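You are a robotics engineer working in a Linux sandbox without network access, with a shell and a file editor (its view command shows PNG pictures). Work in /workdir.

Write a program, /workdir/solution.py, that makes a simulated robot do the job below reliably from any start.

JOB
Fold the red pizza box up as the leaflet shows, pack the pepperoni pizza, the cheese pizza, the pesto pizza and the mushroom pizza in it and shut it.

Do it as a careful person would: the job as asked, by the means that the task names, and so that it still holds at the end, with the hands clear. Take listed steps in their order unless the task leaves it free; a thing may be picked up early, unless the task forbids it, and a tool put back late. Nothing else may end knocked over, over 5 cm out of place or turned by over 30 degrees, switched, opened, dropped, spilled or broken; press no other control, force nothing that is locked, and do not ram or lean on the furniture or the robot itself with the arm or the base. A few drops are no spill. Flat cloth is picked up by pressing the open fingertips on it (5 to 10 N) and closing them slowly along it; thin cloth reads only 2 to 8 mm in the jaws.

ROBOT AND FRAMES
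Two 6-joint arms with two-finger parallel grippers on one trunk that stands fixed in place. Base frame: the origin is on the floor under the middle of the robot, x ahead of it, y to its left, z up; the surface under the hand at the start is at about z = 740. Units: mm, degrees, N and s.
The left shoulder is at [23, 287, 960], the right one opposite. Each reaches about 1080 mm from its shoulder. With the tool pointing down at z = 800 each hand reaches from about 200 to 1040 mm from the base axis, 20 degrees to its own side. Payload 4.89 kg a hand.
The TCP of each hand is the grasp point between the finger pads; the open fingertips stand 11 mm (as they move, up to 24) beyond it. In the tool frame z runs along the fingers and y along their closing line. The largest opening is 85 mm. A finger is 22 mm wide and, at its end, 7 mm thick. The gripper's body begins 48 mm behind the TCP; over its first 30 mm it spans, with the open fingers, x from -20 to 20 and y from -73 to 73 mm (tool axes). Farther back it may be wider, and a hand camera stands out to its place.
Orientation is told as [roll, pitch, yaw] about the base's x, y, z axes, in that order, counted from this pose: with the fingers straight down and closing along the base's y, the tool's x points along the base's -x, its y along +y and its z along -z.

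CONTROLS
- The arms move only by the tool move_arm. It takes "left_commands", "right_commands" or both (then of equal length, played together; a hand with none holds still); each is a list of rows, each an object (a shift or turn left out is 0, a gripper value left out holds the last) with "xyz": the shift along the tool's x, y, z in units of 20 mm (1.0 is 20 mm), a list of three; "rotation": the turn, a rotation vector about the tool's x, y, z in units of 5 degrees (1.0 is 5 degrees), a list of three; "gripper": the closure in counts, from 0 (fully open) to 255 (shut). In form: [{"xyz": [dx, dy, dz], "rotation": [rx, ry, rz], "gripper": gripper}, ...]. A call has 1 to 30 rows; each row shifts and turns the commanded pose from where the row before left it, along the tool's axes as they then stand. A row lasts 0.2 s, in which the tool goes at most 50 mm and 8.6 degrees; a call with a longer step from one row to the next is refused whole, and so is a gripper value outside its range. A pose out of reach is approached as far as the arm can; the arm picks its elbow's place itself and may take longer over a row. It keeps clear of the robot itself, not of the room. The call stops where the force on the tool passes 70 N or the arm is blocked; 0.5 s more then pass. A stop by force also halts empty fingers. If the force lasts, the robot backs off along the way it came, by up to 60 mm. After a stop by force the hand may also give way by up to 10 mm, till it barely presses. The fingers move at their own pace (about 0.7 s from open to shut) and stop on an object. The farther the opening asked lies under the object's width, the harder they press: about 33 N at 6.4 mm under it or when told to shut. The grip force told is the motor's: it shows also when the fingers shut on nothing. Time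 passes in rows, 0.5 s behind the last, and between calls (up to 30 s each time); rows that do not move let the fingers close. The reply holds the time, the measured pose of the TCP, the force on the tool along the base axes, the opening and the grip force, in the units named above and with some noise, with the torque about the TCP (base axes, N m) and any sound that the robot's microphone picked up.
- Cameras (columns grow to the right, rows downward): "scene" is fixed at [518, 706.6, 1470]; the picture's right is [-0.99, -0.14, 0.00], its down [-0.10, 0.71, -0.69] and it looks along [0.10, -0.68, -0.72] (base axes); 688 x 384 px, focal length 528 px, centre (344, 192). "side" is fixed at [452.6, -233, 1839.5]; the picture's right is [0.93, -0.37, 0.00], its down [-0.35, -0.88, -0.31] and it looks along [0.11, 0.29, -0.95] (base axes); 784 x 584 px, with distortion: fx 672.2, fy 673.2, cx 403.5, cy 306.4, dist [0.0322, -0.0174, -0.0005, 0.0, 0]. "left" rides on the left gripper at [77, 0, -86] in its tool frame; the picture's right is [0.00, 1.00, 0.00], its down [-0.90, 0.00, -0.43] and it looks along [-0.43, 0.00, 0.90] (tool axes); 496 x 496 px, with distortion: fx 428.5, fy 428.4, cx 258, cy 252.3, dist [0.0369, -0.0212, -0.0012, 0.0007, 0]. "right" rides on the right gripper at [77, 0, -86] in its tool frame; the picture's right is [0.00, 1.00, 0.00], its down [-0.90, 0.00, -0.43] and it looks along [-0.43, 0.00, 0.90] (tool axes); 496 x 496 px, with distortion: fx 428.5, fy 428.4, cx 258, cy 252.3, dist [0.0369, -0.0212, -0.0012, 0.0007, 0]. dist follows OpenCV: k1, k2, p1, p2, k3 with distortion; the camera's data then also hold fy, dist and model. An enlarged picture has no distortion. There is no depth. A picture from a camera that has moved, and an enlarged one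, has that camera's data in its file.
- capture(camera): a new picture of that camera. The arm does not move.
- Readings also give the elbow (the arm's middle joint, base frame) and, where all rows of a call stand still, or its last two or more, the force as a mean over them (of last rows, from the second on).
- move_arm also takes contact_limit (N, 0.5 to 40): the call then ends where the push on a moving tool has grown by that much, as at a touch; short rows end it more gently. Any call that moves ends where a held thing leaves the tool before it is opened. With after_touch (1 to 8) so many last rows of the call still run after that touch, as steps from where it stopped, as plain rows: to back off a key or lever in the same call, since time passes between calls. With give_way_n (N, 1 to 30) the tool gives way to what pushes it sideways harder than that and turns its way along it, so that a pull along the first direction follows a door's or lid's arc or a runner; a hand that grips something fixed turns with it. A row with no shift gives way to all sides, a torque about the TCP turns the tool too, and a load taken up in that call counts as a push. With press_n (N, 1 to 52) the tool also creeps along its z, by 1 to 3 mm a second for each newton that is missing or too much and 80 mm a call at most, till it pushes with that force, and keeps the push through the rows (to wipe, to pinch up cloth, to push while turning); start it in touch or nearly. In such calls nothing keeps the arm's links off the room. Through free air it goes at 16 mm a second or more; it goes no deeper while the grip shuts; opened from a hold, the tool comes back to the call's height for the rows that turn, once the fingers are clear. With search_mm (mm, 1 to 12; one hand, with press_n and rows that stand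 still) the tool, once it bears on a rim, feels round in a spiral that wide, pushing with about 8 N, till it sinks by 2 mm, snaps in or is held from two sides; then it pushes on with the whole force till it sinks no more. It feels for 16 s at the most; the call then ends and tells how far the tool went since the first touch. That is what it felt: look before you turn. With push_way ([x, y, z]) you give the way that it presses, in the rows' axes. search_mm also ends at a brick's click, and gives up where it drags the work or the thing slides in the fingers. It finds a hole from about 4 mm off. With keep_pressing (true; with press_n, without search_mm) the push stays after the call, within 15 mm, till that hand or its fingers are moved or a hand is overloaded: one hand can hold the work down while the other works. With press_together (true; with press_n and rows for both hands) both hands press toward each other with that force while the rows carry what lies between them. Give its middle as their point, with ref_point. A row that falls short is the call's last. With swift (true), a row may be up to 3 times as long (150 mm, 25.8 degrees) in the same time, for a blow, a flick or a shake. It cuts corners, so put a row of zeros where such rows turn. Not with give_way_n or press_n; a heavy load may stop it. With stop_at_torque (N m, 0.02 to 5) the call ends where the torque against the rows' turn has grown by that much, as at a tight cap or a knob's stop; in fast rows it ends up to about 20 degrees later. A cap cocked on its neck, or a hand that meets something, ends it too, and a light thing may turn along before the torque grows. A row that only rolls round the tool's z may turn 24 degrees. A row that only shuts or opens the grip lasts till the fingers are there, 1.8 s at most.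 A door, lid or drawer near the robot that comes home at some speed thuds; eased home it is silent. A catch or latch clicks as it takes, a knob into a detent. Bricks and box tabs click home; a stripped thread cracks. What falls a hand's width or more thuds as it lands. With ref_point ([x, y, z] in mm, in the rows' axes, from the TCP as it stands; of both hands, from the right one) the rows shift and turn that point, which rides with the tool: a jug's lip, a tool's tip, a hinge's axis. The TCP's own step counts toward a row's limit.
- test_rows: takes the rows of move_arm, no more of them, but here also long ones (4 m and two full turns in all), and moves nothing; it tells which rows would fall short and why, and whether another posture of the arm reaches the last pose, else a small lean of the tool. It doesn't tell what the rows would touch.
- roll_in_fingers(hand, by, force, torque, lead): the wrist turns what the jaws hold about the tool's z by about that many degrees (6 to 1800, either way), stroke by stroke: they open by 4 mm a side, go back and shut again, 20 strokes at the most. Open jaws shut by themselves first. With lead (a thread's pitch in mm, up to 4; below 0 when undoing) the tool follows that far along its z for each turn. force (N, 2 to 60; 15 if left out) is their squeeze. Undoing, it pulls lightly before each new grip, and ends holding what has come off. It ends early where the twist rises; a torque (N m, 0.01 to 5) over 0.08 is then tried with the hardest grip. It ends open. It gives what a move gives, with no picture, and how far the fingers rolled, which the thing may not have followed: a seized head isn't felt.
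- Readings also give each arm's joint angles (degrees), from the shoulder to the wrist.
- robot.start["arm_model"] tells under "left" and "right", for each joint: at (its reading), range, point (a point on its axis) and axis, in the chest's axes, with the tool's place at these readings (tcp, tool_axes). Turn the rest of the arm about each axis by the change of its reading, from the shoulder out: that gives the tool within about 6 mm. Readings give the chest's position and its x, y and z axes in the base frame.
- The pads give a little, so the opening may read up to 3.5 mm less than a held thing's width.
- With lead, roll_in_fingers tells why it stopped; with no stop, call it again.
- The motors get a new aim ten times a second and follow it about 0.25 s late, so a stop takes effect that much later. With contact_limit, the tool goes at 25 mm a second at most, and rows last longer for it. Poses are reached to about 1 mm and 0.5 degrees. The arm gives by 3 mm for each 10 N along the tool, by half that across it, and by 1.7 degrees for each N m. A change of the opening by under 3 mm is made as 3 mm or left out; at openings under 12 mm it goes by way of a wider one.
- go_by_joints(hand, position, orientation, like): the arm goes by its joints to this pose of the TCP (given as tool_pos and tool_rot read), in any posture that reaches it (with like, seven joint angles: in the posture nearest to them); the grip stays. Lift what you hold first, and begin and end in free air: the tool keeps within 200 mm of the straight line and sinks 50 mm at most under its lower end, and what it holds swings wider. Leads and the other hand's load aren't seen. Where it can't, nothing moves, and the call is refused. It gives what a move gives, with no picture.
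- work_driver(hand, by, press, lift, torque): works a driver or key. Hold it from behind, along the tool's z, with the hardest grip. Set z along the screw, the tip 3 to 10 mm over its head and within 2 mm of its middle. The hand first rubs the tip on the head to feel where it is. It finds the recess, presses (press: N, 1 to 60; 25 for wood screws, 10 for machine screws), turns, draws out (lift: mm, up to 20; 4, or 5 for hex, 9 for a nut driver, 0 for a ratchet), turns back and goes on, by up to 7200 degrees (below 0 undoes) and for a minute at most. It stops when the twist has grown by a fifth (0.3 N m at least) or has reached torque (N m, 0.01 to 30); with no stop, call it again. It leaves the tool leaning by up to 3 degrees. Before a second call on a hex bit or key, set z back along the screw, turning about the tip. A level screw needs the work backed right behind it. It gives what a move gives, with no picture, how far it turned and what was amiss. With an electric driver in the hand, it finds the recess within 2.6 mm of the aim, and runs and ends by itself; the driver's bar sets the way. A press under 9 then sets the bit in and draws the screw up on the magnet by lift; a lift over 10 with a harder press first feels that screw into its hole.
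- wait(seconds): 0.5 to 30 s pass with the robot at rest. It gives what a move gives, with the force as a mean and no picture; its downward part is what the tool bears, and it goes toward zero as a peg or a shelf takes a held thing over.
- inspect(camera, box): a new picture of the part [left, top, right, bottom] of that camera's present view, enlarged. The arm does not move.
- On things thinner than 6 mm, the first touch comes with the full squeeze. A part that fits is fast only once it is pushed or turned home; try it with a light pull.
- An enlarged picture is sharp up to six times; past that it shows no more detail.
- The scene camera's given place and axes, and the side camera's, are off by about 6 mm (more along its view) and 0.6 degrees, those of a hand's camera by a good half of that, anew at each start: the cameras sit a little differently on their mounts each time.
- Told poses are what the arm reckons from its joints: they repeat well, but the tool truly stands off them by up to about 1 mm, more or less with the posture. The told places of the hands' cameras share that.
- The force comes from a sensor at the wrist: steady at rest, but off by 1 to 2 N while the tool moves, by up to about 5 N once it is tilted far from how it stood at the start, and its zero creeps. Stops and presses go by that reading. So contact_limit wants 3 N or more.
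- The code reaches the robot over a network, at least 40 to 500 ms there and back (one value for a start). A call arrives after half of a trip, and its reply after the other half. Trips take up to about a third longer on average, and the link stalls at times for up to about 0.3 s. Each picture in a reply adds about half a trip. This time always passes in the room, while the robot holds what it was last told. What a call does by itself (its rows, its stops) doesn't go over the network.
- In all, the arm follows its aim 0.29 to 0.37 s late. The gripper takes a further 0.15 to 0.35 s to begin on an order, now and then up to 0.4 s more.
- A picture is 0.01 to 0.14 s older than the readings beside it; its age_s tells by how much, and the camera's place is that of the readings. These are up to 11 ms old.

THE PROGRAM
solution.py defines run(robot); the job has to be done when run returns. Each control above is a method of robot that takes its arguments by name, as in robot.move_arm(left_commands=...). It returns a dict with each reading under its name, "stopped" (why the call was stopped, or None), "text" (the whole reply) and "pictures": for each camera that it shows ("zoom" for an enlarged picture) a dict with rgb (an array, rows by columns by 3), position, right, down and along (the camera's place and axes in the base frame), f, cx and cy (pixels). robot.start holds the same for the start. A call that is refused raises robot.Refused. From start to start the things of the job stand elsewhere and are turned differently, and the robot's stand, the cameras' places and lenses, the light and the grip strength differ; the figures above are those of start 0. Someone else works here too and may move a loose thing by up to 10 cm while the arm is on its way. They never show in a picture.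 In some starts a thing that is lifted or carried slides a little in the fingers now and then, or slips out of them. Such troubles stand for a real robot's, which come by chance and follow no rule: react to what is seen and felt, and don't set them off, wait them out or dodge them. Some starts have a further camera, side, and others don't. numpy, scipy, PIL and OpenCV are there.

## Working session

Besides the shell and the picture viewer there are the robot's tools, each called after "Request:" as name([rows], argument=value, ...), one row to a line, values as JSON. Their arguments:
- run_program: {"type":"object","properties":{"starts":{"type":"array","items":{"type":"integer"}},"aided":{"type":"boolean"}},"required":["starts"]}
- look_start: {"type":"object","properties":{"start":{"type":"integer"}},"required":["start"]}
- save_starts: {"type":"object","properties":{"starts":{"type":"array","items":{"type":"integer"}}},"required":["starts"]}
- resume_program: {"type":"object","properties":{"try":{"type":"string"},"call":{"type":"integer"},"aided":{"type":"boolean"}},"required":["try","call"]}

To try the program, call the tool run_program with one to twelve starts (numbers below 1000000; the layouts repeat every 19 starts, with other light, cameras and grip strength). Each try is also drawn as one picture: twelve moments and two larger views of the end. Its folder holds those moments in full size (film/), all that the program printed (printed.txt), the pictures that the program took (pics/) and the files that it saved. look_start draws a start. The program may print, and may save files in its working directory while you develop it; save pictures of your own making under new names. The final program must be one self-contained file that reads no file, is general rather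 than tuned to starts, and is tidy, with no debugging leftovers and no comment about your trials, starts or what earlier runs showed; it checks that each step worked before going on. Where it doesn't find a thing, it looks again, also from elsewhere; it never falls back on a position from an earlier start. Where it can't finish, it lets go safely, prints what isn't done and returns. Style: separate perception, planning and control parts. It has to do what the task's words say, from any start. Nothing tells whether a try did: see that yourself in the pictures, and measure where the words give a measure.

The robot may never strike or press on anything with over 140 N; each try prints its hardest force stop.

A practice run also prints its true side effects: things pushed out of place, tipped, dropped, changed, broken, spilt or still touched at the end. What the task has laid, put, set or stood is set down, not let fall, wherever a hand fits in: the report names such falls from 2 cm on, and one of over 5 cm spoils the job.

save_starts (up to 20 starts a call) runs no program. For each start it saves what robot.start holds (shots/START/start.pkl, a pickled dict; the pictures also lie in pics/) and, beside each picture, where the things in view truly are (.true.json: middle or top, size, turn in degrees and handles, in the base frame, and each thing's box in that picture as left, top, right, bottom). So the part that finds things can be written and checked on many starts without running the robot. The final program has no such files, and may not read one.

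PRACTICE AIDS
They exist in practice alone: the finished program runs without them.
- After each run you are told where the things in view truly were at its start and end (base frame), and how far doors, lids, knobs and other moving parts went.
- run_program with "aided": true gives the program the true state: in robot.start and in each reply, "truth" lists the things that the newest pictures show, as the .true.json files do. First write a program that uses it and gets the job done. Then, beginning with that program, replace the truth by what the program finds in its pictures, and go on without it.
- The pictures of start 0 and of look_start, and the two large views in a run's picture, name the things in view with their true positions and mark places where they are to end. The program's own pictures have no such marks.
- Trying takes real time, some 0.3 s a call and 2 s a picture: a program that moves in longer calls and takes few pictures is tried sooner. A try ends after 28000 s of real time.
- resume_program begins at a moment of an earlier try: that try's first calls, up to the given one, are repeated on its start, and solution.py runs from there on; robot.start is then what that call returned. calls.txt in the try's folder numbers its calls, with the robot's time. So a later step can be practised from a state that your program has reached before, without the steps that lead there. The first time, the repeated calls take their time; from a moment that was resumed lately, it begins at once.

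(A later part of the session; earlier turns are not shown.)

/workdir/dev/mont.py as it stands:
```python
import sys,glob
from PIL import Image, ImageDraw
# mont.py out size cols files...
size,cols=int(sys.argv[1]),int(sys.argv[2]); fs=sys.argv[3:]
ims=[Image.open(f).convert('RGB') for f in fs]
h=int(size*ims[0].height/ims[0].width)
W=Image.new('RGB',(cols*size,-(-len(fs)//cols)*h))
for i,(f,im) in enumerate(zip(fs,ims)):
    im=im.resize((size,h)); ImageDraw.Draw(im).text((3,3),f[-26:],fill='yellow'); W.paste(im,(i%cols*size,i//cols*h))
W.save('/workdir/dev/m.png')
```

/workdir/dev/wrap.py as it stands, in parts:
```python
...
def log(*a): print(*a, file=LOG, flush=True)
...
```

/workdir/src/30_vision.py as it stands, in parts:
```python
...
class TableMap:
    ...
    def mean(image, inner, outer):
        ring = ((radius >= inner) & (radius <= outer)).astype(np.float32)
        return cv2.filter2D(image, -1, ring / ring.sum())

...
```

Request:
run_program(starts=[9,10,12,13,15,17,18], aided=true)

```text
start 9: the program ran to its end; ended at 1050 s after 427 calls; force stops 0; side effects: none; picture: runs/066_start9/film.png
truly, at the start (base frame, mm): red pizza box middle [433.0, 140.0, 741.0], turned -92.0 degrees; pepperoni pizza middle [539.0, -317.0, 753.0], turned 83.0 degrees; red pizza box inside top [435.0, 140.0, 743.0], turned -92.0 degrees; cheese pizza middle [550.0, -229.0, 753.0], turned 123.0 degrees; pesto pizza middle [452.0, -306.0, 753.0], turned 163.0 degrees; mushroom pizza middle [463.0, -218.0, 753.0], turned -157.0 degrees; red pizza box lid middle [642.0, 133.0, 741.0], turned to 0.0 degrees (shut 90.0, open 0.0); red pizza box left lid wing middle [648.0, 225.0, 741.0], turned to 0.0 degrees (shut 90.0, open 0.0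); red pizza box lid flap middle [739.0, 129.0, 741.0], turned to 0.0 degrees (shut 90.0, open 0.0); red pizza box right lid wing middle [641.0, 40.0, 741.0], turned to 0.0 degrees (shut 90.0, open 0.0); red pizza box back wall middle [540.0, 136.0, 741.0], turned to -0.0 degrees (shut 90.0, open 0.0); red pizza box left back ear middle [543.0, 238.0, 741.0], turned to 0.0 degrees (shut 90.0, open 0.0); red pizza box right back ear middle [536.0, 34.0, 741.0], turned to 0.0 degrees (shut 90.0, open 0.0); pizza project tray middle [501.0, -268.0, 748.0], turned 83.0 degrees; pizza box leaflet middle [897.0, -28.0, 873.0], turned -101.0 degrees; red pizza box left side middle [436.0, 242.0, 741.0], turned to 0.0 degrees (shut 90.0, open 0.0)
truly, at the end (base frame, mm): red pizza box middle [588.0, 54.0, 741.0], turned -1.0 degrees; pepperoni pizza middle [618.0, 85.0, 751.0], turned 72.0 degrees; red pizza box inside top [588.0, 55.0, 743.0], turned -1.0 degrees; cheese pizza middle [556.0, 85.0, 751.0], turned 133.0 degrees; pesto pizza middle [617.0, 21.0, 751.0], turned -154.0 degrees; mushroom pizza middle [556.0, 23.0, 751.0], turned -157.0 degrees; red pizza box left lid wing middle [513.0, 60.0, 765.0], turned to 97.0 degrees (shut 90.0, open 0.0); red pizza box left side middle [506.0, 55.0, 762.0], turned to 89.2 degrees (shut 90.0, open 0.0); red pizza box lid middle [588.0, 61.0, 781.0], turned to 94.0 degrees (shut 90.0, open 0.0); red pizza box left back ear middle [531.0, 138.0, 762.0], turned to 89.3 degrees (shut 90.0, open 0.0); red pizza box wall top middle [586.0, -30.0, 783.0], turned to 90.4 degrees (shut 90.0, open 0.0); red pizza box left front ear middle [530.0, -29.0, 762.0], turned to 89.5 degrees (shut 90.0, open 0.0); red pizza box lid flap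 middle [586.0, -22.0, 763.0], turned to 85.4 degrees (shut 90.0, open 0.0); red pizza box back wall middle [590.0, 141.0, 762.0], turned to 87.0 degrees (shut 90.0, open 0.0); red pizza box inner wall middle [586.0, -26.0, 762.0], turned to 88.6 degrees (shut 90.0, open 0.0); red pizza box front wall middle [586.0, -33.0, 762.0], turned to 89.3 degrees (shut 90.0, open 0.0)
truly, parts that move: red pizza box lid turns from 90 (shut) to 0 (open) degrees: 0 at the start, -3.7 to 94 on the way, 94 at the end; red pizza box left lid wing turns from 90 (shut) to 0 (open) degrees: 0 at the start, -0.1 to 164.8 on the way, 97 at the end; red pizza box lid flap turns from 90 (shut) to 0 (open) degrees: 0 at the start, -1.1 to 103.3 on the way, 85.4 at the end; red pizza box right lid wing turns from 90 (shut) to 0 (open) degrees: 0 at the start, -0.1 to 157.2 on the way, 92.4 at the end; red pizza box back wall turns from 90 (shut) to 0 (open) degrees: -0 at the start, -0 to 90.6 on the way, 87 at the end; red pizza box left back ear turns from 90 (shut) to 0 (open) degrees: 0 at the start, -41.6 to 149.1 on the way, 89.3 at the end; red pizza box right back ear turns from 90 (shut) to 0 (open) degrees: 0 at the start, -21.2 to 150.5 on the way, 89.3 at the end; red pizza box left side turns from 90 (shut) to 0 (open) degrees: 0 at the start, 0 to 149.7 on the way, 89.2 at the end
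The box is folded, packed and shut.

start 10: the program ran to its end; ended at 1124 s after 387 calls; force stops 0; side effects: none; picture: runs/066_start10/film.png
truly, at the start (base frame, mm): red pizza box middle [591.0, 55.0, 741.0], turned -1.0 degrees; pepperoni pizza middle [610.0, -235.0, 753.0], turned -55.0 degrees; red pizza box inside top [591.0, 57.0, 743.0], turned -1.0 degrees; cheese pizza middle [661.0, -306.0, 753.0], turned -15.0 degrees; pesto pizza middle [681.0, -184.0, 753.0], turned 25.0 degrees; mushroom pizza middle [732.0, -255.0, 753.0], turned 65.0 degrees; red pizza box left side middle [489.0, 56.0, 741.0], turned to 0.0 degrees (shut 90.0, open 0.0); red pizza box back wall middle [593.0, 162.0, 741.0], turned to -0.0 degrees (shut 90.0, open 0.0); red pizza box left back ear middle [491.0, 163.0, 741.0], turned to 0.0 degrees (shut 90.0, open 0.0); red pizza box right side middle [694.0, 54.0, 741.0], turned to 0.0 degrees (shut 90.0, open 0.0); red pizza box front wall middle [590.0, -52.0, 741.0], turned to -0.0 degrees (shut 90.0, open 0.0); red pizza box left front ear middle [488.0, -52.0, 741.0], turned to -0.0 degrees (shut 90.0, open 0.0); red pizza box right back ear middle [695.0, 161.0, 741.0], turned to 0.0 degrees (shut 90.0, open 0.0); red pizza box wall top middle [590.0, -76.0, 741.0], turned to -0.0 degrees (shut 90.0, open 0.0); red pizza box lid middle [594.0, 264.0, 741.0], turned to 0.0 degrees (shut 90.0, open 0.0); red pizza box left lid wing middle [501.0, 268.0, 741.0], turned to 0.0 degrees (shut 90.0, open 0.0)
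truly, at the end (base frame, mm): red pizza box middle [566.0, 91.0, 741.0], turned 0.0 degrees; pepperoni pizza middle [598.0, 124.0, 751.0], turned -24.0 degrees; red pizza box inside top [566.0, 92.0, 743.0], turned 0.0 degrees; cheese pizza middle [535.0, 124.0, 751.0], turned 15.0 degrees; pesto pizza middle [597.0, 59.0, 751.0], turned 55.0 degrees; mushroom pizza middle [535.0, 61.0, 751.0], turned 105.0 degrees; red pizza box left lid wing middle [489.0, 96.0, 765.0], turned to 89.1 degrees (shut 90.0, open 0.0); red pizza box left side middle [485.0, 91.0, 762.0], turned to 89.3 degrees (shut 90.0, open 0.0); red pizza box lid middle [566.0, 98.0, 780.0], turned to 94.4 degrees (shut 90.0, open 0.0); red pizza box left back ear middle [508.0, 174.0, 762.0], turned to 89.3 degrees (shut 90.0, open 0.0); red pizza box wall top middle [566.0, 7.0, 783.0], turned to 90.4 degrees (shut 90.0, open 0.0); red pizza box left front ear middle [510.0, 7.0, 762.0], turned to 89.5 degrees (shut 90.0, open 0.0); red pizza box lid flap middle [566.0, 16.0, 762.0], turned to 85.0 degrees (shut 90.0, open 0.0); red pizza box inner wall middle [566.0, 11.0, 762.0], turned to 88.6 degrees (shut 90.0, open 0.0); red pizza box back wall middle [566.0, 178.0, 762.0], turned to 87.0 degrees (shut 90.0, open 0.0); red pizza box front wall middle [566.0, 4.0, 762.0], turned to 89.3 degrees (shut 90.0, open 0.0)
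truly, parts that move: red pizza box left side turns from 90 (shut) to 0 (open) degrees: 0 at the start, 0 to 146.7 on the way, 89.3 at the end; red pizza box back wall turns from 90 (shut) to 0 (open) degrees: -0 at the start, -0 to 90.6 on the way, 87 at the end; red pizza box left back ear turns from 90 (shut) to 0 (open) degrees: 0 at the start, -28.7 to 150.7 on the way, 89.3 at the end; red pizza box right side turns from 90 (shut) to 0 (open) degrees: 0 at the start, 0 to 146.2 on the way, 89.3 at the end; red pizza box front wall turns from 90 (shut) to 0 (open) degrees: -0 at the start, -0 to 90.7 on the way, 89.3 at the end; red pizza box left front ear turns from 90 (shut) to 0 (open) degrees: -0 at the start, -28.8 to 147.7 on the way, 89.5 at the end; red pizza box right back ear turns from 90 (shut) to 0 (open) degrees: 0 at the start, -27.9 to 148.9 on the way, 89.3 at the end; red pizza box wall top turns from 90 (shut) to 0 (open) degrees: -0 at the start, -0 to 98.1 on the way, 90.4 at the end
The box is folded, packed and shut.

start 12: the program ran to its end; ended at 1257 s after 451 calls; force stops 0; side effects: none; picture: runs/066_start12/film.png
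truly, at the start (base frame, mm): red pizza box middle [542.0, 33.0, 741.0], turned -84.0 degrees; pepperoni pizza middle [675.0, -301.0, 753.0], turned -165.0 degrees; red pizza box inside top [544.0, 33.0, 743.0], turned -84.0 degrees; cheese pizza middle [590.0, -323.0, 753.0], turned -125.0 degrees; pesto pizza middle [697.0, -386.0, 753.0], turned -85.0 degrees; mushroom pizza middle [612.0, -408.0, 753.0], turned -45.0 degrees; red pizza box back wall middle [649.0, 44.0, 741.0], turned to -0.0 degrees (shut 90.0, open 0.0); red pizza box left back ear middle [638.0, 146.0, 741.0], turned to 0.0 degrees (shut 90.0, open 0.0); red pizza box lid middle [751.0, 55.0, 741.0], turned to 0.0 degrees (shut 90.0, open 0.0); red pizza box right back ear middle [659.0, -57.0, 741.0], turned to 0.0 degrees (shut 90.0, open 0.0); red pizza box left lid wing middle [744.0, 147.0, 741.0], turned to 0.0 degrees (shut 90.0, open 0.0); red pizza box left side middle [532.0, 135.0, 741.0], turned to 0.0 degrees (shut 90.0, open 0.0); red pizza box right lid wing middle [763.0, -37.0, 741.0], turned to 0.0 degrees (shut 90.0, open 0.0); red pizza box right side middle [553.0, -68.0, 741.0], turned to 0.0 degrees (shut 90.0, open 0.0); red pizza box lid flap middle [848.0, 65.0, 741.0], turned to 0.0 degrees (shut 90.0, open 0.0); red pizza box front wall middle [436.0, 22.0, 741.0], turned to -0.0 degrees (shut 90.0, open 0.0)
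truly, at the end (base frame, mm): red pizza box middle [590.0, 34.0, 741.0], turned -1.0 degrees; pepperoni pizza middle [620.0, 65.0, 751.0], turned -135.0 degrees; red pizza box inside top [590.0, 35.0, 743.0], turned -1.0 degrees; cheese pizza middle [558.0, 65.0, 751.0], turned -144.0 degrees; pesto pizza middle [619.0, 1.0, 751.0], turned -85.0 degrees; mushroom pizza middle [556.0, 2.0, 751.0], turned -45.0 degrees; red pizza box left lid wing middle [513.0, 39.0, 765.0], turned to 91.0 degrees (shut 90.0, open 0.0); red pizza box left side middle [508.0, 34.0, 762.0], turned to 89.2 degrees (shut 90.0, open 0.0); red pizza box lid middle [590.0, 41.0, 781.0], turned to 94.0 degrees (shut 90.0, open 0.0); red pizza box left back ear middle [532.0, 118.0, 762.0], turned to 89.3 degrees (shut 90.0, open 0.0); red pizza box left front ear middle [533.0, -49.0, 762.0], turned to 89.5 degrees (shut 90.0, open 0.0); red pizza box wall top middle [589.0, -50.0, 783.0], turned to 90.0 degrees (shut 90.0, open 0.0); red pizza box lid flap middle [589.0, -42.0, 763.0], turned to 85.4 degrees (shut 90.0, open 0.0); red pizza box inner wall middle [589.0, -46.0, 762.0], turned to 89.0 degrees (shut 90.0, open 0.0); red pizza box back wall middle [591.0, 121.0, 762.0], turned to 87.0 degrees (shut 90.0, open 0.0); red pizza box front wall middle [589.0, -53.0, 762.0], turned to 89.3 degrees (shut 90.0, open 0.0)
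truly, parts that move: red pizza box back wall turns from 90 (shut) to 0 (open) degrees: -0 at the start, -0 to 90.6 on the way, 87 at the end; red pizza box left back ear turns from 90 (shut) to 0 (open) degrees: 0 at the start, -30 to 150.3 on the way, 89.3 at the end; red pizza box lid turns from 90 (shut) to 0 (open) degrees: 0 at the start, -3.8 to 94 on the way, 94 at the end; red pizza box right back ear turns from 90 (shut) to 0 (open) degrees: 0 at the start, -20.4 to 149.8 on the way, 89.3 at the end; red pizza box left lid wing turns from 90 (shut) to 0 (open) degrees: 0 at the start, -0.1 to 157.4 on the way, 91 at the end; red pizza box left side turns from 90 (shut) to 0 (open) degrees: 0 at the start, 0 to 147 on the way, 89.2 at the end; red pizza box right lid wing turns from 90 (shut) to 0 (open) degrees: 0 at the start, 0 to 163.3 on the way, 96.6 at the end; red pizza box right side turns from 90 (shut) to 0 (open) degrees: 0 at the start, 0 to 143.2 on the way, 89.2 at the end
The box is folded, packed and shut.

start 13: the program ran to its end; ended at 381 s after 145 calls; force stops 0; side effects: none; picture: runs/066_start13/film.png
truly, at the start (base frame, mm): red pizza box middle [598.0, 55.0, 741.0], turned -18.0 degrees; pepperoni pizza middle [675.0, -328.0, 753.0], turned 92.0 degrees; red pizza box inside top [599.0, 57.0, 743.0], turned -18.0 degrees; cheese pizza middle [671.0, -240.0, 753.0], turned 132.0 degrees; pesto pizza middle [587.0, -331.0, 753.0], turned 172.0 degrees; mushroom pizza middle [584.0, -243.0, 753.0], turned -148.0 degrees; red pizza box back wall middle [631.0, 157.0, 741.0], turned to -0.0 degrees (shut 90.0, open 0.0); red pizza box right back ear middle [728.0, 125.0, 741.0], turned to 0.0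 degrees (shut 90.0, open 0.0); red pizza box lid middle [663.0, 254.0, 741.0], turned to 0.0 degrees (shut 90.0, open 0.0); red pizza box left back ear middle [534.0, 188.0, 741.0], turned to 0.0 degrees (shut 90.0, open 0.0); red pizza box right side middle [695.0, 24.0, 741.0], turned to 0.0 degrees (shut 90.0, open 0.0); red pizza box right lid wing middle [752.0, 228.0, 741.0], turned to 0.0 degrees (shut 90.0, open 0.0); red pizza box left side middle [501.0, 87.0, 741.0], turned to 0.0 degrees (shut 90.0, open 0.0); red pizza box left lid wing middle [576.0, 285.0, 741.0], turned to 0.0 degrees (shut 90.0, open 0.0); red pizza box front wall middle [565.0, -47.0, 741.0], turned to -0.0 degrees (shut 90.0, open 0.0); red pizza box lid flap middle [693.0, 347.0, 741.0], turned to 0.0 degrees (shut 90.0, open 0.0)
truly, at the end (base frame, mm): red pizza box middle [592.0, 41.0, 741.0], turned 0.0 degrees; pepperoni pizza middle [675.0, -328.0, 753.0], turned 92.0 degrees; red pizza box inside top [592.0, 42.0, 743.0], turned 0.0 degrees; cheese pizza middle [671.0, -240.0, 753.0], turned 132.0 degrees; pesto pizza middle [587.0, -331.0, 753.0], turned 172.0 degrees; mushroom pizza middle [584.0, -243.0, 753.0], turned -148.0 degrees; red pizza box right front ear middle [649.0, -42.0, 764.0], turned to 91.0 degrees (shut 90.0, open 0.0); red pizza box inner wall middle [592.0, -110.0, 764.0], turned to 0.4 degrees (shut 90.0, open 0.0); red pizza box left front ear middle [535.0, -44.0, 763.0], turned to 86.2 degrees (shut 90.0, open 0.0); red pizza box wall top middle [592.0, -88.0, 756.0], turned to 0.2 degrees (shut 90.0, open 0.0); red pizza box front wall middle [592.0, -65.0, 748.0], turned to 19.4 degrees (shut 90.0, open 0.0); red pizza box right side middle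 [675.0, 41.0, 762.0], turned to 85.5 degrees (shut 90.0, open 0.0); red pizza box left side middle [510.0, 41.0, 762.0], turned to 88.0 degrees (shut 90.0, open 0.0); red pizza box right back ear middle [652.0, 125.0, 764.0], turned to 88.1 degrees (shut 90.0, open 0.0); red pizza box left back ear middle [533.0, 124.0, 763.0], turned to 89.6 degrees (shut 90.0, open 0.0); red pizza box back wall middle [592.0, 148.0, 742.0], turned to 0.1 degrees (shut 90.0, open 0.0)
truly, parts that move: red pizza box back wall turns from 90 (shut) to 0 (open) degrees: -0 at the start, -0 to 0.4 on the way, 0.1 at the end; red pizza box right back ear turns from 90 (shut) to 0 (open) degrees: 0 at the start, -22.6 to 148.7 on the way, 88.1 at the end; red pizza box lid turns from 90 (shut) to 0 (open) degrees: 0 at the start, -0.4 to 0 on the way, -0.1 at the end; red pizza box left back ear turns from 90 (shut) to 0 (open) degrees: 0 at the start, -35.3 to 151 on the way, 89.6 at the end; red pizza box right side turns from 90 (shut) to 0 (open) degrees: 0 at the start, 0 to 144 on the way, 85.5 at the end; red pizza box right lid wing turns from 90 (shut) to 0 (open) degrees: 0 at the start, 0 to 0 on the way, -0 at the end; red pizza box left side turns from 90 (shut) to 0 (open) degrees: 0 at the start, 0 to 148.1 on the way, 88 at the end; red pizza box left lid wing turns from 90 (shut) to 0 (open) degrees: 0 at the start, 0 to 0 on the way, -0 at the end
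Not done: rolling the front wall, locking the front wall, raising the back wall, folding the lid's wings, folding the lid's flap, packing the pizzas, shutting the lid; the box is not to be made out.

start 15: the program ran to its end; ended at 1194 s after 421 calls; force stops 0; side effects: none; picture: runs/066_start15/film.png
truly, at the start (base frame, mm): red pizza box middle [541.0, -13.0, 741.0], turned 40.0 degrees; pepperoni pizza middle [592.0, -323.0, 753.0], turned 155.0 degrees; red pizza box inside top [540.0, -12.0, 743.0], turned 40.0 degrees; cheese pizza middle [512.0, -285.0, 753.0], turned -165.0 degrees; pesto pizza middle [554.0, -402.0, 753.0], turned -125.0 degrees; mushroom pizza middle [475.0, -365.0, 753.0], turned -85.0 degrees; red pizza box right side middle [619.0, 53.0, 741.0], turned to 0.0 degrees (shut 90.0, open 0.0); red pizza box back wall middle [472.0, 69.0, 741.0], turned to -0.0 degrees (shut 90.0, open 0.0); red pizza box front wall middle [610.0, -95.0, 741.0], turned to -0.0 degrees (shut 90.0, open 0.0); red pizza box right back ear middle [550.0, 134.0, 741.0], turned to 0.0 degrees (shut 90.0, open 0.0); red pizza box left side middle [463.0, -79.0, 741.0], turned to 0.0 degrees (shut 90.0, open 0.0); red pizza box right front ear middle [689.0, -30.0, 741.0], turned to -0.0 degrees (shut 90.0, open 0.0); red pizza box wall top middle [626.0, -113.0, 741.0], turned to -0.0 degrees (shut 90.0, open 0.0); red pizza box inner wall middle [641.0, -131.0, 741.0], turned to 0.0 degrees (shut 90.0, open 0.0); red pizza box left back ear middle [394.0, 3.0, 741.0], turned to 0.0 degrees (shut 90.0, open 0.0); red pizza box left front ear middle [533.0, -162.0, 741.0], turned to -0.0 degrees (shut 90.0, open 0.0)
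truly, at the end (base frame, mm): red pizza box middle [590.0, 40.0, 741.0], turned 0.0 degrees; pepperoni pizza middle [621.0, 74.0, 751.0], turned 179.0 degrees; red pizza box inside top [590.0, 42.0, 743.0], turned 0.0 degrees; cheese pizza middle [558.0, 73.0, 751.0], turned -166.0 degrees; pesto pizza middle [620.0, 9.0, 751.0], turned -156.0 degrees; mushroom pizza middle [557.0, 10.0, 751.0], turned -86.0 degrees; red pizza box left lid wing middle [513.0, 45.0, 766.0], turned to 87.3 degrees (shut 90.0, open 0.0); red pizza box left side middle [509.0, 40.0, 762.0], turned to 89.2 degrees (shut 90.0, open 0.0); red pizza box lid middle [590.0, 47.0, 781.0], turned to 93.9 degrees (shut 90.0, open 0.0); red pizza box left back ear middle [532.0, 124.0, 762.0], turned to 89.3 degrees (shut 90.0, open 0.0); red pizza box wall top middle [591.0, -43.0, 783.0], turned to 90.3 degrees (shut 90.0, open 0.0); red pizza box left front ear middle [534.0, -43.0, 762.0], turned to 89.5 degrees (shut 90.0, open 0.0); red pizza box lid flap middle [591.0, -35.0, 764.0], turned to 85.5 degrees (shut 90.0, open 0.0); red pizza box inner wall middle [591.0, -40.0, 762.0], turned to 88.7 degrees (shut 90.0, open 0.0); red pizza box back wall middle [590.0, 128.0, 762.0], turned to 87.0 degrees (shut 90.0, open 0.0); red pizza box front wall middle [591.0, -47.0, 762.0], turned to 89.3 degrees (shut 90.0, open 0.0)
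truly, parts that move: red pizza box right side turns from 90 (shut) to 0 (open) degrees: 0 at the start, 0 to 145.5 on the way, 89.2 at the end; red pizza box back wall turns from 90 (shut) to 0 (open) degrees: -0 at the start, -0 to 90.6 on the way, 87 at the end; red pizza box front wall turns from 90 (shut) to 0 (open) degrees: -0 at the start, -0 to 90.7 on the way, 89.3 at the end; red pizza box right back ear turns from 90 (shut) to 0 (open) degrees: 0 at the start, -26.6 to 149.9 on the way, 89.3 at the end; red pizza box left side turns from 90 (shut) to 0 (open) degrees: 0 at the start, 0 to 145.8 on the way, 89.2 at the end; red pizza box right front ear turns from 90 (shut) to 0 (open) degrees: -0 at the start, -26.6 to 152.7 on the way, 89.5 at the end; red pizza box wall top turns from 90 (shut) to 0 (open) degrees: -0 at the start, -0 to 98.1 on the way, 90.3 at the end; red pizza box inner wall turns from 90 (shut) to 0 (open) degrees: 0 at the start, -1.4 to 108.8 on the way, 88.7 at the end
The box is folded, packed and shut.

start 17: the program ran to its end; ended at 1048 s after 394 calls; force stops 0; side effects: none; picture: runs/066_start17/film.png
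truly, at the start (base frame, mm): red pizza box middle [720.0, -18.0, 741.0], turned 30.0 degrees; pepperoni pizza middle [760.0, -446.0, 753.0], turned 85.0 degrees; red pizza box inside top [719.0, -16.0, 743.0], turned 30.0 degrees; cheese pizza middle [767.0, -358.0, 753.0], turned 125.0 degrees; pesto pizza middle [672.0, -438.0, 753.0], turned 165.0 degrees; mushroom pizza middle [679.0, -351.0, 753.0], turned -155.0 degrees; red pizza box left back ear middle [578.0, 22.0, 741.0], turned to 0.0 degrees (shut 90.0, open 0.0); red pizza box left lid wing middle [533.0, 118.0, 741.0], turned to 0.0 degrees (shut 90.0, open 0.0); red pizza box back wall middle [666.0, 74.0, 741.0], turned to -0.0 degrees (shut 90.0, open 0.0); red pizza box left side middle [632.0, -70.0, 741.0], turned to 0.0 degrees (shut 90.0, open 0.0); red pizza box lid middle [614.0, 162.0, 741.0], turned to 0.0 degrees (shut 90.0, open 0.0); red pizza box right back ear middle [754.0, 126.0, 741.0], turned to 0.0 degrees (shut 90.0, open 0.0); red pizza box lid flap middle [565.0, 246.0, 741.0], turned to 0.0 degrees (shut 90.0, open 0.0); red pizza box right lid wing middle [693.0, 212.0, 741.0], turned to 0.0 degrees (shut 90.0, open 0.0); red pizza box left front ear middle [688.0, -163.0, 741.0], turned to -0.0 degrees (shut 90.0, open 0.0); red pizza box right side middle [808.0, 34.0, 741.0], turned to 0.0 degrees (shut 90.0, open 0.0)
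truly, at the end (base frame, mm): red pizza box middle [592.0, 37.0, 741.0], turned 0.0 degrees; pepperoni pizza middle [624.0, 71.0, 751.0], turned 66.0 degrees; red pizza box inside top [592.0, 39.0, 743.0], turned 0.0 degrees; cheese pizza middle [561.0, 71.0, 751.0], turned 145.0 degrees; pesto pizza middle [623.0, 6.0, 751.0], turned -175.0 degrees; mushroom pizza middle [561.0, 7.0, 751.0], turned -145.0 degrees; red pizza box left lid wing middle [516.0, 43.0, 765.0], turned to 92.7 degrees (shut 90.0, open 0.0); red pizza box left side middle [510.0, 38.0, 762.0], turned to 89.3 degrees (shut 90.0, open 0.0); red pizza box lid middle [592.0, 44.0, 781.0], turned to 94.3 degrees (shut 90.0, open 0.0); red pizza box left back ear middle [534.0, 121.0, 762.0], turned to 89.3 degrees (shut 90.0, open 0.0); red pizza box left front ear middle [535.0, -46.0, 762.0], turned to 89.5 degrees (shut 90.0, open 0.0); red pizza box wall top middle [591.0, -46.0, 783.0], turned to 90.3 degrees (shut 90.0, open 0.0); red pizza box lid flap middle [591.0, -38.0, 763.0], turned to 85.1 degrees (shut 90.0, open 0.0); red pizza box inner wall middle [591.0, -42.0, 762.0], turned to 88.8 degrees (shut 90.0, open 0.0); red pizza box back wall middle [593.0, 125.0, 762.0], turned to 87.0 degrees (shut 90.0, open 0.0); red pizza box front wall middle [591.0, -50.0, 762.0], turned to 89.3 degrees (shut 90.0, open 0.0)
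truly, parts that move: red pizza box left back ear turns from 90 (shut) to 0 (open) degrees: 0 at the start, -37.7 to 148.5 on the way, 89.3 at the end; red pizza box left lid wing turns from 90 (shut) to 0 (open) degrees: 0 at the start, -0.2 to 156.6 on the way, 92.7 at the end; red pizza box back wall turns from 90 (shut) to 0 (open) degrees: -0 at the start, -0 to 90.6 on the way, 87 at the end; red pizza box left side turns from 90 (shut) to 0 (open) degrees: 0 at the start, 0 to 148.7 on the way, 89.3 at the end; red pizza box lid turns from 90 (shut) to 0 (open) degrees: 0 at the start, -3.3 to 94.3 on the way, 94.3 at the end; red pizza box right back ear turns from 90 (shut) to 0 (open) degrees: 0 at the start, -20.3 to 151.4 on the way, 89.3 at the end; red pizza box lid flap turns from 90 (shut) to 0 (open) degrees: 0 at the start, -1.2 to 109.3 on the way, 85.1 at the end; red pizza box right lid wing turns from 90 (shut) to 0 (open) degrees: 0 at the start, 0 to 154.7 on the way, 87.3 at the end
The box is folded, packed and shut.

start 18: the program ran to its end; ended at 1097 s after 386 calls; force stops 0; side effects: none; picture: runs/066_start18/film.png
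truly, at the start (base frame, mm): red pizza box middle [593.0, -28.0, 741.0], turned -29.0 degrees; pepperoni pizza middle [722.0, -379.0, 753.0], turned 104.0 degrees; red pizza box inside top [593.0, -27.0, 743.0], turned -29.0 degrees; cheese pizza middle [701.0, -294.0, 753.0], turned 144.0 degrees; pesto pizza middle [636.0, -400.0, 753.0], turned -176.0 degrees; mushroom pizza middle [615.0, -315.0, 753.0], turned -136.0 degrees; red pizza box left side middle [504.0, 22.0, 741.0], turned to 0.0 degrees (shut 90.0, open 0.0); red pizza box left back ear middle [556.0, 115.0, 741.0], turned to 0.0 degrees (shut 90.0, open 0.0); red pizza box back wall middle [645.0, 65.0, 741.0], turned to -0.0 degrees (shut 90.0, open 0.0); red pizza box front wall middle [540.0, -122.0, 741.0], turned to -0.0 degrees (shut 90.0, open 0.0); red pizza box left front ear middle [450.0, -73.0, 741.0], turned to -0.0 degrees (shut 90.0, open 0.0); red pizza box right side middle [682.0, -78.0, 741.0], turned to 0.0 degrees (shut 90.0, open 0.0); red pizza box wall top middle [528.0, -142.0, 741.0], turned to -0.0 degrees (shut 90.0, open 0.0); red pizza box right back ear middle [734.0, 15.0, 741.0], turned to 0.0 degrees (shut 90.0, open 0.0); red pizza box inner wall middle [517.0, -163.0, 741.0], turned to 0.0 degrees (shut 90.0, open 0.0); red pizza box left lid wing middle [616.0, 202.0, 741.0], turned to 0.0 degrees (shut 90.0, open 0.0)
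truly, at the end (base frame, mm): red pizza box middle [591.0, 36.0, 741.0], turned 0.0 degrees; pepperoni pizza middle [621.0, 70.0, 751.0], turned 104.0 degrees; red pizza box inside top [591.0, 38.0, 743.0], turned 0.0 degrees; cheese pizza middle [559.0, 70.0, 751.0], turned 125.0 degrees; pesto pizza middle [621.0, 6.0, 751.0], turned 163.0 degrees; mushroom pizza middle [558.0, 7.0, 751.0], turned -136.0 degrees; red pizza box left lid wing middle [515.0, 42.0, 765.0], turned to 93.3 degrees (shut 90.0, open 0.0); red pizza box left side middle [509.0, 37.0, 762.0], turned to 89.3 degrees (shut 90.0, open 0.0); red pizza box lid middle [591.0, 44.0, 781.0], turned to 94.1 degrees (shut 90.0, open 0.0); red pizza box left back ear middle [533.0, 120.0, 762.0], turned to 89.3 degrees (shut 90.0, open 0.0); red pizza box left front ear middle [534.0, -47.0, 762.0], turned to 89.5 degrees (shut 90.0, open 0.0); red pizza box wall top middle [590.0, -47.0, 783.0], turned to 90.6 degrees (shut 90.0, open 0.0); red pizza box lid flap middle [590.0, -39.0, 763.0], turned to 85.3 degrees (shut 90.0, open 0.0); red pizza box back wall middle [591.0, 124.0, 762.0], turned to 87.0 degrees (shut 90.0, open 0.0); red pizza box inner wall middle [590.0, -43.0, 762.0], turned to 88.5 degrees (shut 90.0, open 0.0); red pizza box front wall middle [590.0, -50.0, 762.0], turned to 89.3 degrees (shut 90.0, open 0.0)
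truly, parts that move: red pizza box left side turns from 90 (shut) to 0 (open) degrees: 0 at the start, 0 to 146.3 on the way, 89.3 at the end; red pizza box left back ear turns from 90 (shut) to 0 (open) degrees: 0 at the start, -27.9 to 152.8 on the way, 89.3 at the end; red pizza box back wall turns from 90 (shut) to 0 (open) degrees: -0 at the start, -0 to 90.6 on the way, 87 at the end; red pizza box front wall turns from 90 (shut) to 0 (open) degrees: -0 at the start, -0 to 90.7 on the way, 89.3 at the end; red pizza box left front ear turns from 90 (shut) to 0 (open) degrees: -0 at the start, -27.9 to 153.5 on the way, 89.5 at the end; red pizza box right side turns from 90 (shut) to 0 (open) degrees: 0 at the start, 0 to 144.4 on the way, 89.3 at the end; red pizza box wall top turns from 90 (shut) to 0 (open) degrees: -0 at the start, -0 to 97.9 on the way, 90.6 at the end; red pizza box right back ear turns from 90 (shut) to 0 (open) degrees: 0 at the start, -23.6 to 150.7 on the way, 89.3 at the end
The box is folded, packed and shut.
```

```bash
cd /workdir && grep -E "FIT|STEP" runs/066_start13/log.txt | cut -c1-170 | tail -16; python3 - <<'E'
import re,glob,numpy as np
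for d in sorted(glob.glob('runs/066_*')):
    P=[];R=[]
    for l in open(d+'/log.txt'):
        m=re.match(r'\s+dev (view|park) \w \[(.*?)\] \[(.*?)\]',l)
        if m: P.append([float(x) for x in m[2].split()]); R.append([float(x) for x in m[3].split(',')])
    P=np.array(P);R=np.array(R); print(d,len(P),np.abs(P).max(0),np.sqrt((P**2).mean(0)).round(1),np.abs(R).max(0))
E
grep -h "#" runs/066_*/log.txt | grep -v "as was asked" | cut -c1-90 | sort | uniq -c | sort -rn | head; python3 dev/mont.py 496 3 $(ls runs/066_start13/pics/*right.png | tail -3)
```

```text
 FIT learn_seat err [ 1.7 -0.8] -0.0  sp [0.1 0.1 0. ] [128, 133, 191, 146, 133, 174] [-1.5 -0.1  3.8  0.1 -0.1 -0.2]
 FIT learn_seat err [1.9 1.1] 0.1  sp [0.1 0.1 0. ] [126, 131, 234, 142, 131, 168] [ 0.9  2.1  7.1  0.1 -0.3 -0.2]
STEP 1 folding the sides call 56 t 109.1 [591.8  40.4 740. ] -0.2 {}
 FIT look err [1.7 0.5] 0.1  sp [0.1 0.2 0. ] [159] 
 FIT look err [1.7 0.9] -0.1 {'rs': (89.6, 85.3)} sp [0.1 0.2 0.  0.3] [165] 
 FIT look err [1.3 0.7] 0.1 {'rs': (88.9, 85.2), 'ls': (92.0, 87.7)} sp [0.4 0.2 0.1 0.6 0.8] [108] 
STEP 2 folding the back ears call 85 t 200.7 [592.8  40.6 740. ] -0.2 {'rbe': -9, 'lbe': -17, 'rs': 85, 'ls': 88, 'rfe': -9, 'lfe': -17}
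 FIT look err [0.7 0.4] -0.2 {'rs': (84.1, 81.3), 'ls': (86.6, 83.4)} sp [0.3 0.2 0.1 0.6 1. ] [103] 
STEP 3 folding the front ears call 98 t 250.1 [592.8  40.6 740. ] -0.2 {'rbe': 88, 'lbe': 90, 'rs': 81, 'ls': 83, 'rfe': -9, 'lfe': -17}
 FIT look err [1.3 0.4] -0.1 {'rs': (84.9, 81.3), 'ls': (87.3, 83.4)} sp [0.2 0.3 0.  0.3 0.5] [105] 
 FIT look err [ 2.4 -0.5] -0.2 {'rs': (85.8, 81.3), 'ls': (86.8, 83.4)} sp [0.4 0.2 0.1 0.5 0.7] [96] 
 FIT look err [ 2.5 -0.7] 0.1 {'rs': (85.3, 81.1), 'ls': (91.0, 84.5)} sp [ 0.4  0.2  0.1  0.7 15. ] [63] 
STEP 4 rolling the front wall call 122 t 324.5 [591.6  41.4 740. ] -0.3 {'rbe': 88, 'lbe': 90, 'rs': 81, 'ls': 84, 'rfe': 91, 'lfe': 86}
 FIT look err [ 1.2 -1.1] -0.3 {'fw': (20.9, 19.4)} sp [0.  0.  0.  0.4] [35] 
 FIT look err [ 1.2 -1.1] -0.3 {'fw': (20.8, 19.4)} sp [0.  0.  0.  0.3] [35, 33] 
 FIT look err [ 1.2 -1.1] -0.3 {'fw': (21.2, 19.4)} sp [0.  0.  0.  0.3] [35, 35, 34] 
runs/066_start10 69 [3.3 1.1 1.5] [1.4 0.5 0.6] [0.36 0.76 0.33]
runs/066_start12 84 [2.1 1.3 1.9] [0.9 0.4 0.7] [0.37 0.59 0.52]
runs/066_start13 33 [1.2 1.1 1.2] [0.5 0.4 0.4] [0.33 0.47 0.33]
runs/066_start15 75 [4.2 1.7 1.3] [1.1 0.7 0.5] [0.4  0.68 0.47]
runs/066_start17 70 [1.7 1.2 1.2] [0.5 0.5 0.4] [0.31 0.31 0.42]
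runs/066_start18 68 [2.  2.3 2.5] [0.8 0.9 0.7] [0.51 0.41 0.39]
runs/066_start9 78 [1.5 3.3 3.2] [0.6 1.1 0.7] [0.78 0.33 0.4 ]
      6    # heard: click, click
      3    # stopped in row 9 (right hand): the held thing left the tool; the commanded pose is no
      3    # stopped in row 4 (left hand): the held thing left the tool; the commanded pose is now
      2    # stopped in row 27 (left hand): the held thing left the tool; the commanded pose is no
      1    # stopped in row 7 (right hand): the held thing left the tool; the commanded pose is no
      1    # stopped in row 30 (left hand): the held thing left the tool; the commanded pose is no
      1    # stopped in row 3 (right hand): the held thing left the tool; the commanded pose is no
      1    # stopped in row 24 (left hand): the held thing left the tool; the commanded pose is no
      1    # stopped in row 20 (left hand): the held thing left the tool; the commanded pose is no
```

View /workdir/dev/m.png

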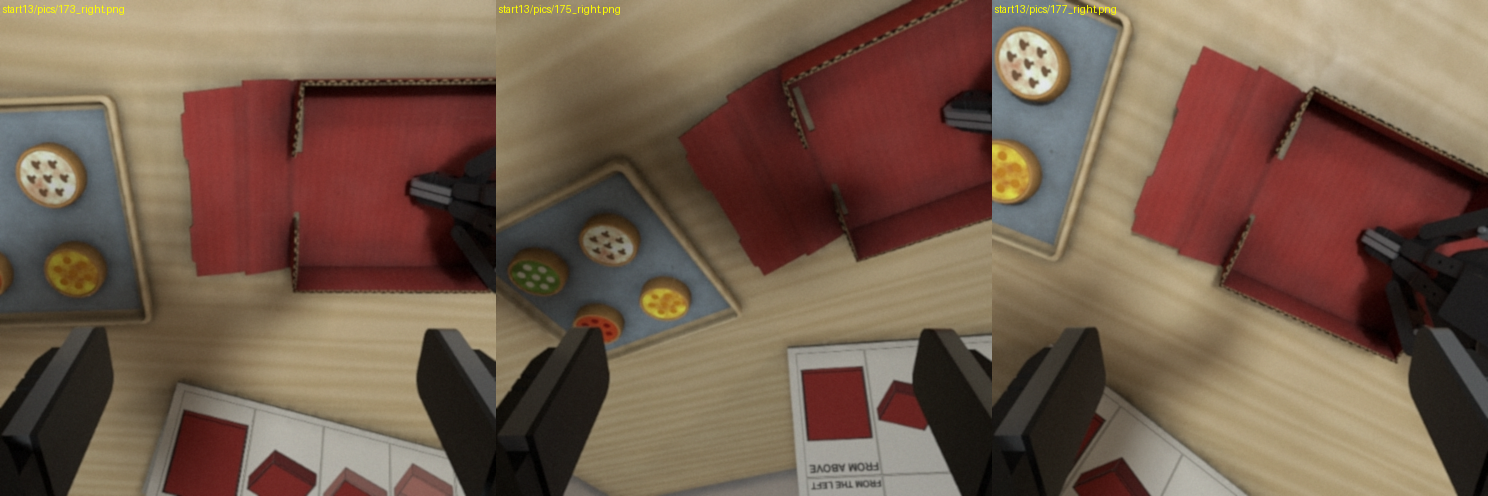

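```bash
cd /workdir && grep -h -B2 -A3 "left the tool" runs/066_start9/log.txt runs/066_start15/log.txt | cut -c1-230 | head -48
```

```text
      dev fold_wing l [ 0.3  0.7 -0.4] [-0.68, 0.18, -0.06] 
   255 fold_wing l [-91.5 190.5 128.4] [ 0.7  0.9 -1.9] 72.4 0.0 {'bw': 46} box [-1.6 -1.3] -0.2
   # stopped in row 30 (left hand): the held thing left the tool; the commanded pose is now the measured one
      dev fold_wing l [0. 0. 0.] [0.0, 0.0, 0.0] 
   256 fold_wing l [-72.1 199.9 128.6] [-2.4  2.  -1.8] 21.3 1.4 {'lw': 133} box [-1.3 -1.3] -0.8
      dev fold_wing l [ 0.3  0.4 -0.2] [0.03, -0.01, -0.3] 
--
      dev fold_wing l [0.6 1.  1. ] [-0.05, -0.15, 0.11] 
   261 fold_wing l [ 73.3 198.8 130.3] [ 2.4 -0.6  0.2] 21.7 3.7 {'rw': 132} box [1.8 0.1] 1.3
   # stopped in row 4 (left hand): the held thing left the tool; the commanded pose is now the measured one
      dev fold_wing l [0.3 1.  0.9] [0.1, 0.09, 0.13] 
   263 fold_wing l [ 72.8 200.7 127.7] [-0.6  0.2  0. ] 13.6 7.1 {'lid': -2, 'rw': 153} box [ 1.9 -0.2] 1.6
      dev fold_wing l [0.5 0.6 1. ] [0.3, 0.08, 0.23] 
--
      dev carry r [ 1.2 -0.5  0.7] [0.15, -0.16, -0.45] 
   295 carry r [  30.9 -139.6   56.3] [-0.3 -0.2 -1.2] 51.5 17.2  pep [ -0.3  -1.1 -15.3] box [ 0.9 -0.9] 0.2
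   # stopped in row 7 (right hand): the held thing left the tool; the commanded pose is now the measured one
      dev carry r [0. 0. 0.] [0.0, 0.0, 0.0] 
   296 carry r [32.2 32.7 56.5] [ 0.4 -1.1 -0.9] 46.8 0.1  box [ 0.9 -0.9] 0.2
      dev carry r [-0.4  0.2 -0.1] [0.07, 0.07, -0.0] 
--
      dev pick r [-0.3 -0.2  0.4] [-0.1, 0.07, -0.09] 
   307 pick r [ 30.6 -11.5   2.7] [ 0.  -0.8 -0.6] 51.1 16.7  pep [  0.7  -0.3 -14.7] box [ 1.1 -0.7] 0.2
   # stopped in row 3 (right hand): the held thing left the tool; the commanded pose is now the measured one
      dev carry r [0. 0. 0.] [0.0, 0.0, 0.0] 
   308 carry r [ 31.1 -11.6  56.7] [ 0.  -0.8 -1.4] 47.7 0.2  pep [  0.3  -0.2 -69.7] box [ 1.1 -0.7] 0.2
      dev carry r [-0.3  0.   0.2] [0.0, 0.0, 0.0] 
```

```bash
cd /workdir && sed -n '/STEP 9/,/STEP 10/p' runs/066_start9/log.txt | grep -v "dev\|as was asked" | cut -c1-130 | head -44; grep -c "right hand): the held" runs/06[016]*/log.txt | grep -v ":0"
```

```text
STEP 9 packing the pizzas call 296 t 787.6 [587.6  60.4 740. ] -1.0 {'lw': 98, 'flap': 56, 'rw': 93, 'bw': 40, 'lbe': 88, 'rbe': 8
 FIT look err [ 0.9 -1.1] -0.2  sp [0.2 0.1 0.1] [101] 
   307 pick r [ -38.5 -378.1   26.7] [ 1.4 -1.7  0.3] 68.3 0.0  pep [ -2.5   0.  -37.7] box [-0.9  1. ] 0.0
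   308 touch r [ -38.7 -378.1    4.8] [ 0.9 -1.7  0.8] 68.3 0.0  pep [ -2.4  -0.1 -15.8] box [-0.9  1. ] 0.0
   309 pick r [ -38.6 -378.1    4.8] [ 0.9 -1.8  1. ] 56.4 0.0  pep [ -2.4  -0.1 -15.8] box [-0.9  1. ] 0.0
   310 pick r [ -38.8 -378.     4.9] [ 0.9 -1.8  1.2] 51.6 17.5  pep [ -0.3  -1.2 -15.9] box [-0.9  1. ] 0.0
   311 carry r [ -38.8 -377.9   34.8] [ 1.5 -2.1  0.2] 51.6 18.1  pep [ -1.3  -1.3 -15.8] box [-0.9  1. ] 0.0
   312 carry r [  30.9 -140.9   34.1] [ 1.  -2.   0.6] 51.6 17.5  pep [ -0.9  -1.  -16.1] box [-1.   1.1] 0.2
   313 carry r [  31.  -141.1   55.5] [ 1.1 -2.3  0.5] 51.6 17.8  pep [ -1.   -1.8 -15.5] box [-1.   1.1] 0.2
   314 carry r [30.4 32.2 55.3] [ 1.1 -2.3  0.6] 51.6 17.8  pep [ -1.5  -1.1 -15.3] box [-1.   1.1] 0.2
   315 touch r [31.3 32.1 15.2] [ 1.4 -1.9  0.7] 51.6 18.0  pep [ -1.4  -1.  -15.2] box [-1.   1.1] 0.2
   316 touch r [31.2 32.2  2.6] [ 1.4 -1.8  0.9] 51.6 18.6  pep [ -1.3  -1.1 -15.6] box [-1.   1.1] 0.2
   317 leave_pizza r [31.2 32.2  2.7] [ 1.2 -1.7  0.4] 64.5 0.1  box [-1.   1.1] 0.2
   318 leave_pizza r [31.2 32.3 72.7] [ 0.8 -1.8  0.6] 64.5 0.1  box [-1.   1.1] 0.2
 FIT look err [ 0.8 -1.3] -0.2  sp [0.2 0.1 0.1] [104] 
 FIT look err [ 0.7 -1.4] -0.2  sp [0.2 0.1 0.1] [105] 
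   327 pick r [ -29.5 -290.8   27.3] [ 1.3 -1.8  0.4] 68.3 0.1  che [ -2.8   0.8 -38.3] box [-0.7  1.4] 0.2
   328 touch r [ -30.2 -290.9    4.3] [ 1.  -2.2  0.5] 68.3 0.0  che [ -2.1   0.9 -15.3] box [-0.7  1.4] 0.2
   329 pick r [ -30.1 -290.9    4.1] [ 1.2 -2.1  0.6] 56.4 0.1  che [ -2.2   0.9 -15.1] box [-0.7  1.4] 0.2
   330 pick r [ -30.1 -290.9    4.2] [ 1.2 -2.1  0.8] 52.1 17.9  che [ -1.2  -1.1 -15.2] box [-0.7  1.4] 0.2
   331 carry r [ -30.4 -291.1   34.7] [ 1.3 -2.2  0.4] 52.1 18.3  che [ -1.9  -0.9 -14.7] box [-0.7  1.4] 0.2
   332 carry r [ -31.4 -141.6   34.6] [ 0.9 -2.   0.4] 52.1 18.9  che [ -0.7  -1.5 -14.6] box [-0.7  1.4] 0.2
   333 carry r [ -31.1 -141.5   55.8] [ 1.1 -2.1  0.3] 52.1 18.9  che [ -1.   -1.6 -14.8] box [-0.7  1.4] 0.2
   334 carry r [-31.6  31.3  55.5] [ 1.  -2.   0.3] 52.1 18.4  che [ -0.7  -1.3 -14.5] box [-0.8  1.4] 0.2
   335 touch r [-31.   31.5  14.9] [ 1.3 -2.   0.5] 52.1 19.0  che [ -1.2  -1.5 -14.9] box [-0.8  1.4] 0.2
   336 touch r [-31.   31.4   2.1] [ 1.  -2.3  1.4] 52.1 18.5  che [ -1.2  -1.4 -15.1] box [-0.8  1.4] 0.2
   337 leave_pizza r [-31.   31.4   2.1] [ 1.2 -2.1  0.9] 64.0 0.1  box [-0.8  1.4] 0.2
   338 leave_pizza r [-31.2  31.2  72.1] [ 1.  -1.9  0.3] 64.0 0.0  box [-0.8  1.4] 0.2
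 FIT look err [ 0.4 -1.1] -0.3  sp [0.2 0.1 0.1] [90] 
 FIT look err [ 0.7 -1. ] -0.1  sp [0.2 0.1 0.1] [96] 
   347 pick r [-126.3 -368.9   27.1] [ 1.5 -2.1  0.3] 68.3 0.1  pes [ 50.1  28.8 -38.1] box [-0.7  0.9] 0.0
   348 touch r [-127.6 -369.1    5. ] [ 1.  -1.8  0.4] 68.3 0.0  pes [ 51.4  29.  -16. ] box [-0.7  0.9] 0.0
   349 pick r [-127.7 -369.1    5.1] [ 1.1 -1.8  0.6] 56.4 0.1  pes [ 51.5  29.  -16.1] box [-0.7  0.9] 0.0
   350 pick r [-127.7 -369.1    5.1] [ 1.1 -1.8  0.6] 48.3 0.1  pes [ 51.5  29.  -16.1] box [-0.7  0.9] 0.0
   351 leave_pizza r [-127.7 -369.1    5.1] [ 1.1 -1.8  0.6] 68.3 0.0  box [-0.7  0.9] 0.0
   352 leave_pizza r [-127.3 -369.1   74.8] [ 1.  -1.8  0.5] 68.3 0.1  box [-0.7  0.9] 0.0
 FIT look err [ 1.3 -1.1] -0.2  sp [0.2 0.2 0.1] [82] 
   359 pick r [ -75.  -339.4   26.5] [ 1.5 -1.9  0.5] 68.3 0.1  pes [ -1.8   0.4 -37.5] box [-1.3  1. ] 0.0
   360 touch r [ -75.2 -339.7    5.2] [ 1.4 -1.6  1. ] 68.3 0.0  pes [ -1.6   0.7 -16.2] box [-1.3  1. ] 0.0
   361 pick r [ -75.2 -339.7    5.2] [ 1.3 -1.7  0.9] 56.4 0.1  pes [ -1.6   0.7 -16.2] box [-1.3  1. ] 0.0
   362 pick r [ -75.3 -339.7    5.3] [ 1.3 -1.7  1. ] 52.1 18.5  pes [ -1.5   0.7 -16.3] box [-1.3  1. ] 0.0
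   363 carry r [ -75.  -339.5   35.2] [ 1.8 -1.4 -0.2] 52.1 18.4  pes [ -1.8   0.5 -16.2] box [-1.3  1. ] 0.0
   364 carry r [  31.3 -140.8   34. ] [ 1.  -2.3  0.6] 52.1 18.0  pes [ -1.4  -1.2 -16. ] box [-1.4  1.1] 0.1
   365 carry r [  31.5 -141.2   55.4] [ 1.6 -1.9  0.3] 52.1 18.7  pes [ -1.6  -1.7 -15.4] box [-1.4  1.1] 0.1
runs/060_start1/log.txt:1
runs/060_start2/log.txt:1
runs/060_start6/log.txt:1
runs/060_start7/log.txt:1
runs/061_start16/log.txt:1
runs/061_start8/log.txt:1
runs/066_start10/log.txt:1
runs/066_start15/log.txt:2
runs/066_start17/log.txt:1
runs/066_start18/log.txt:1
```

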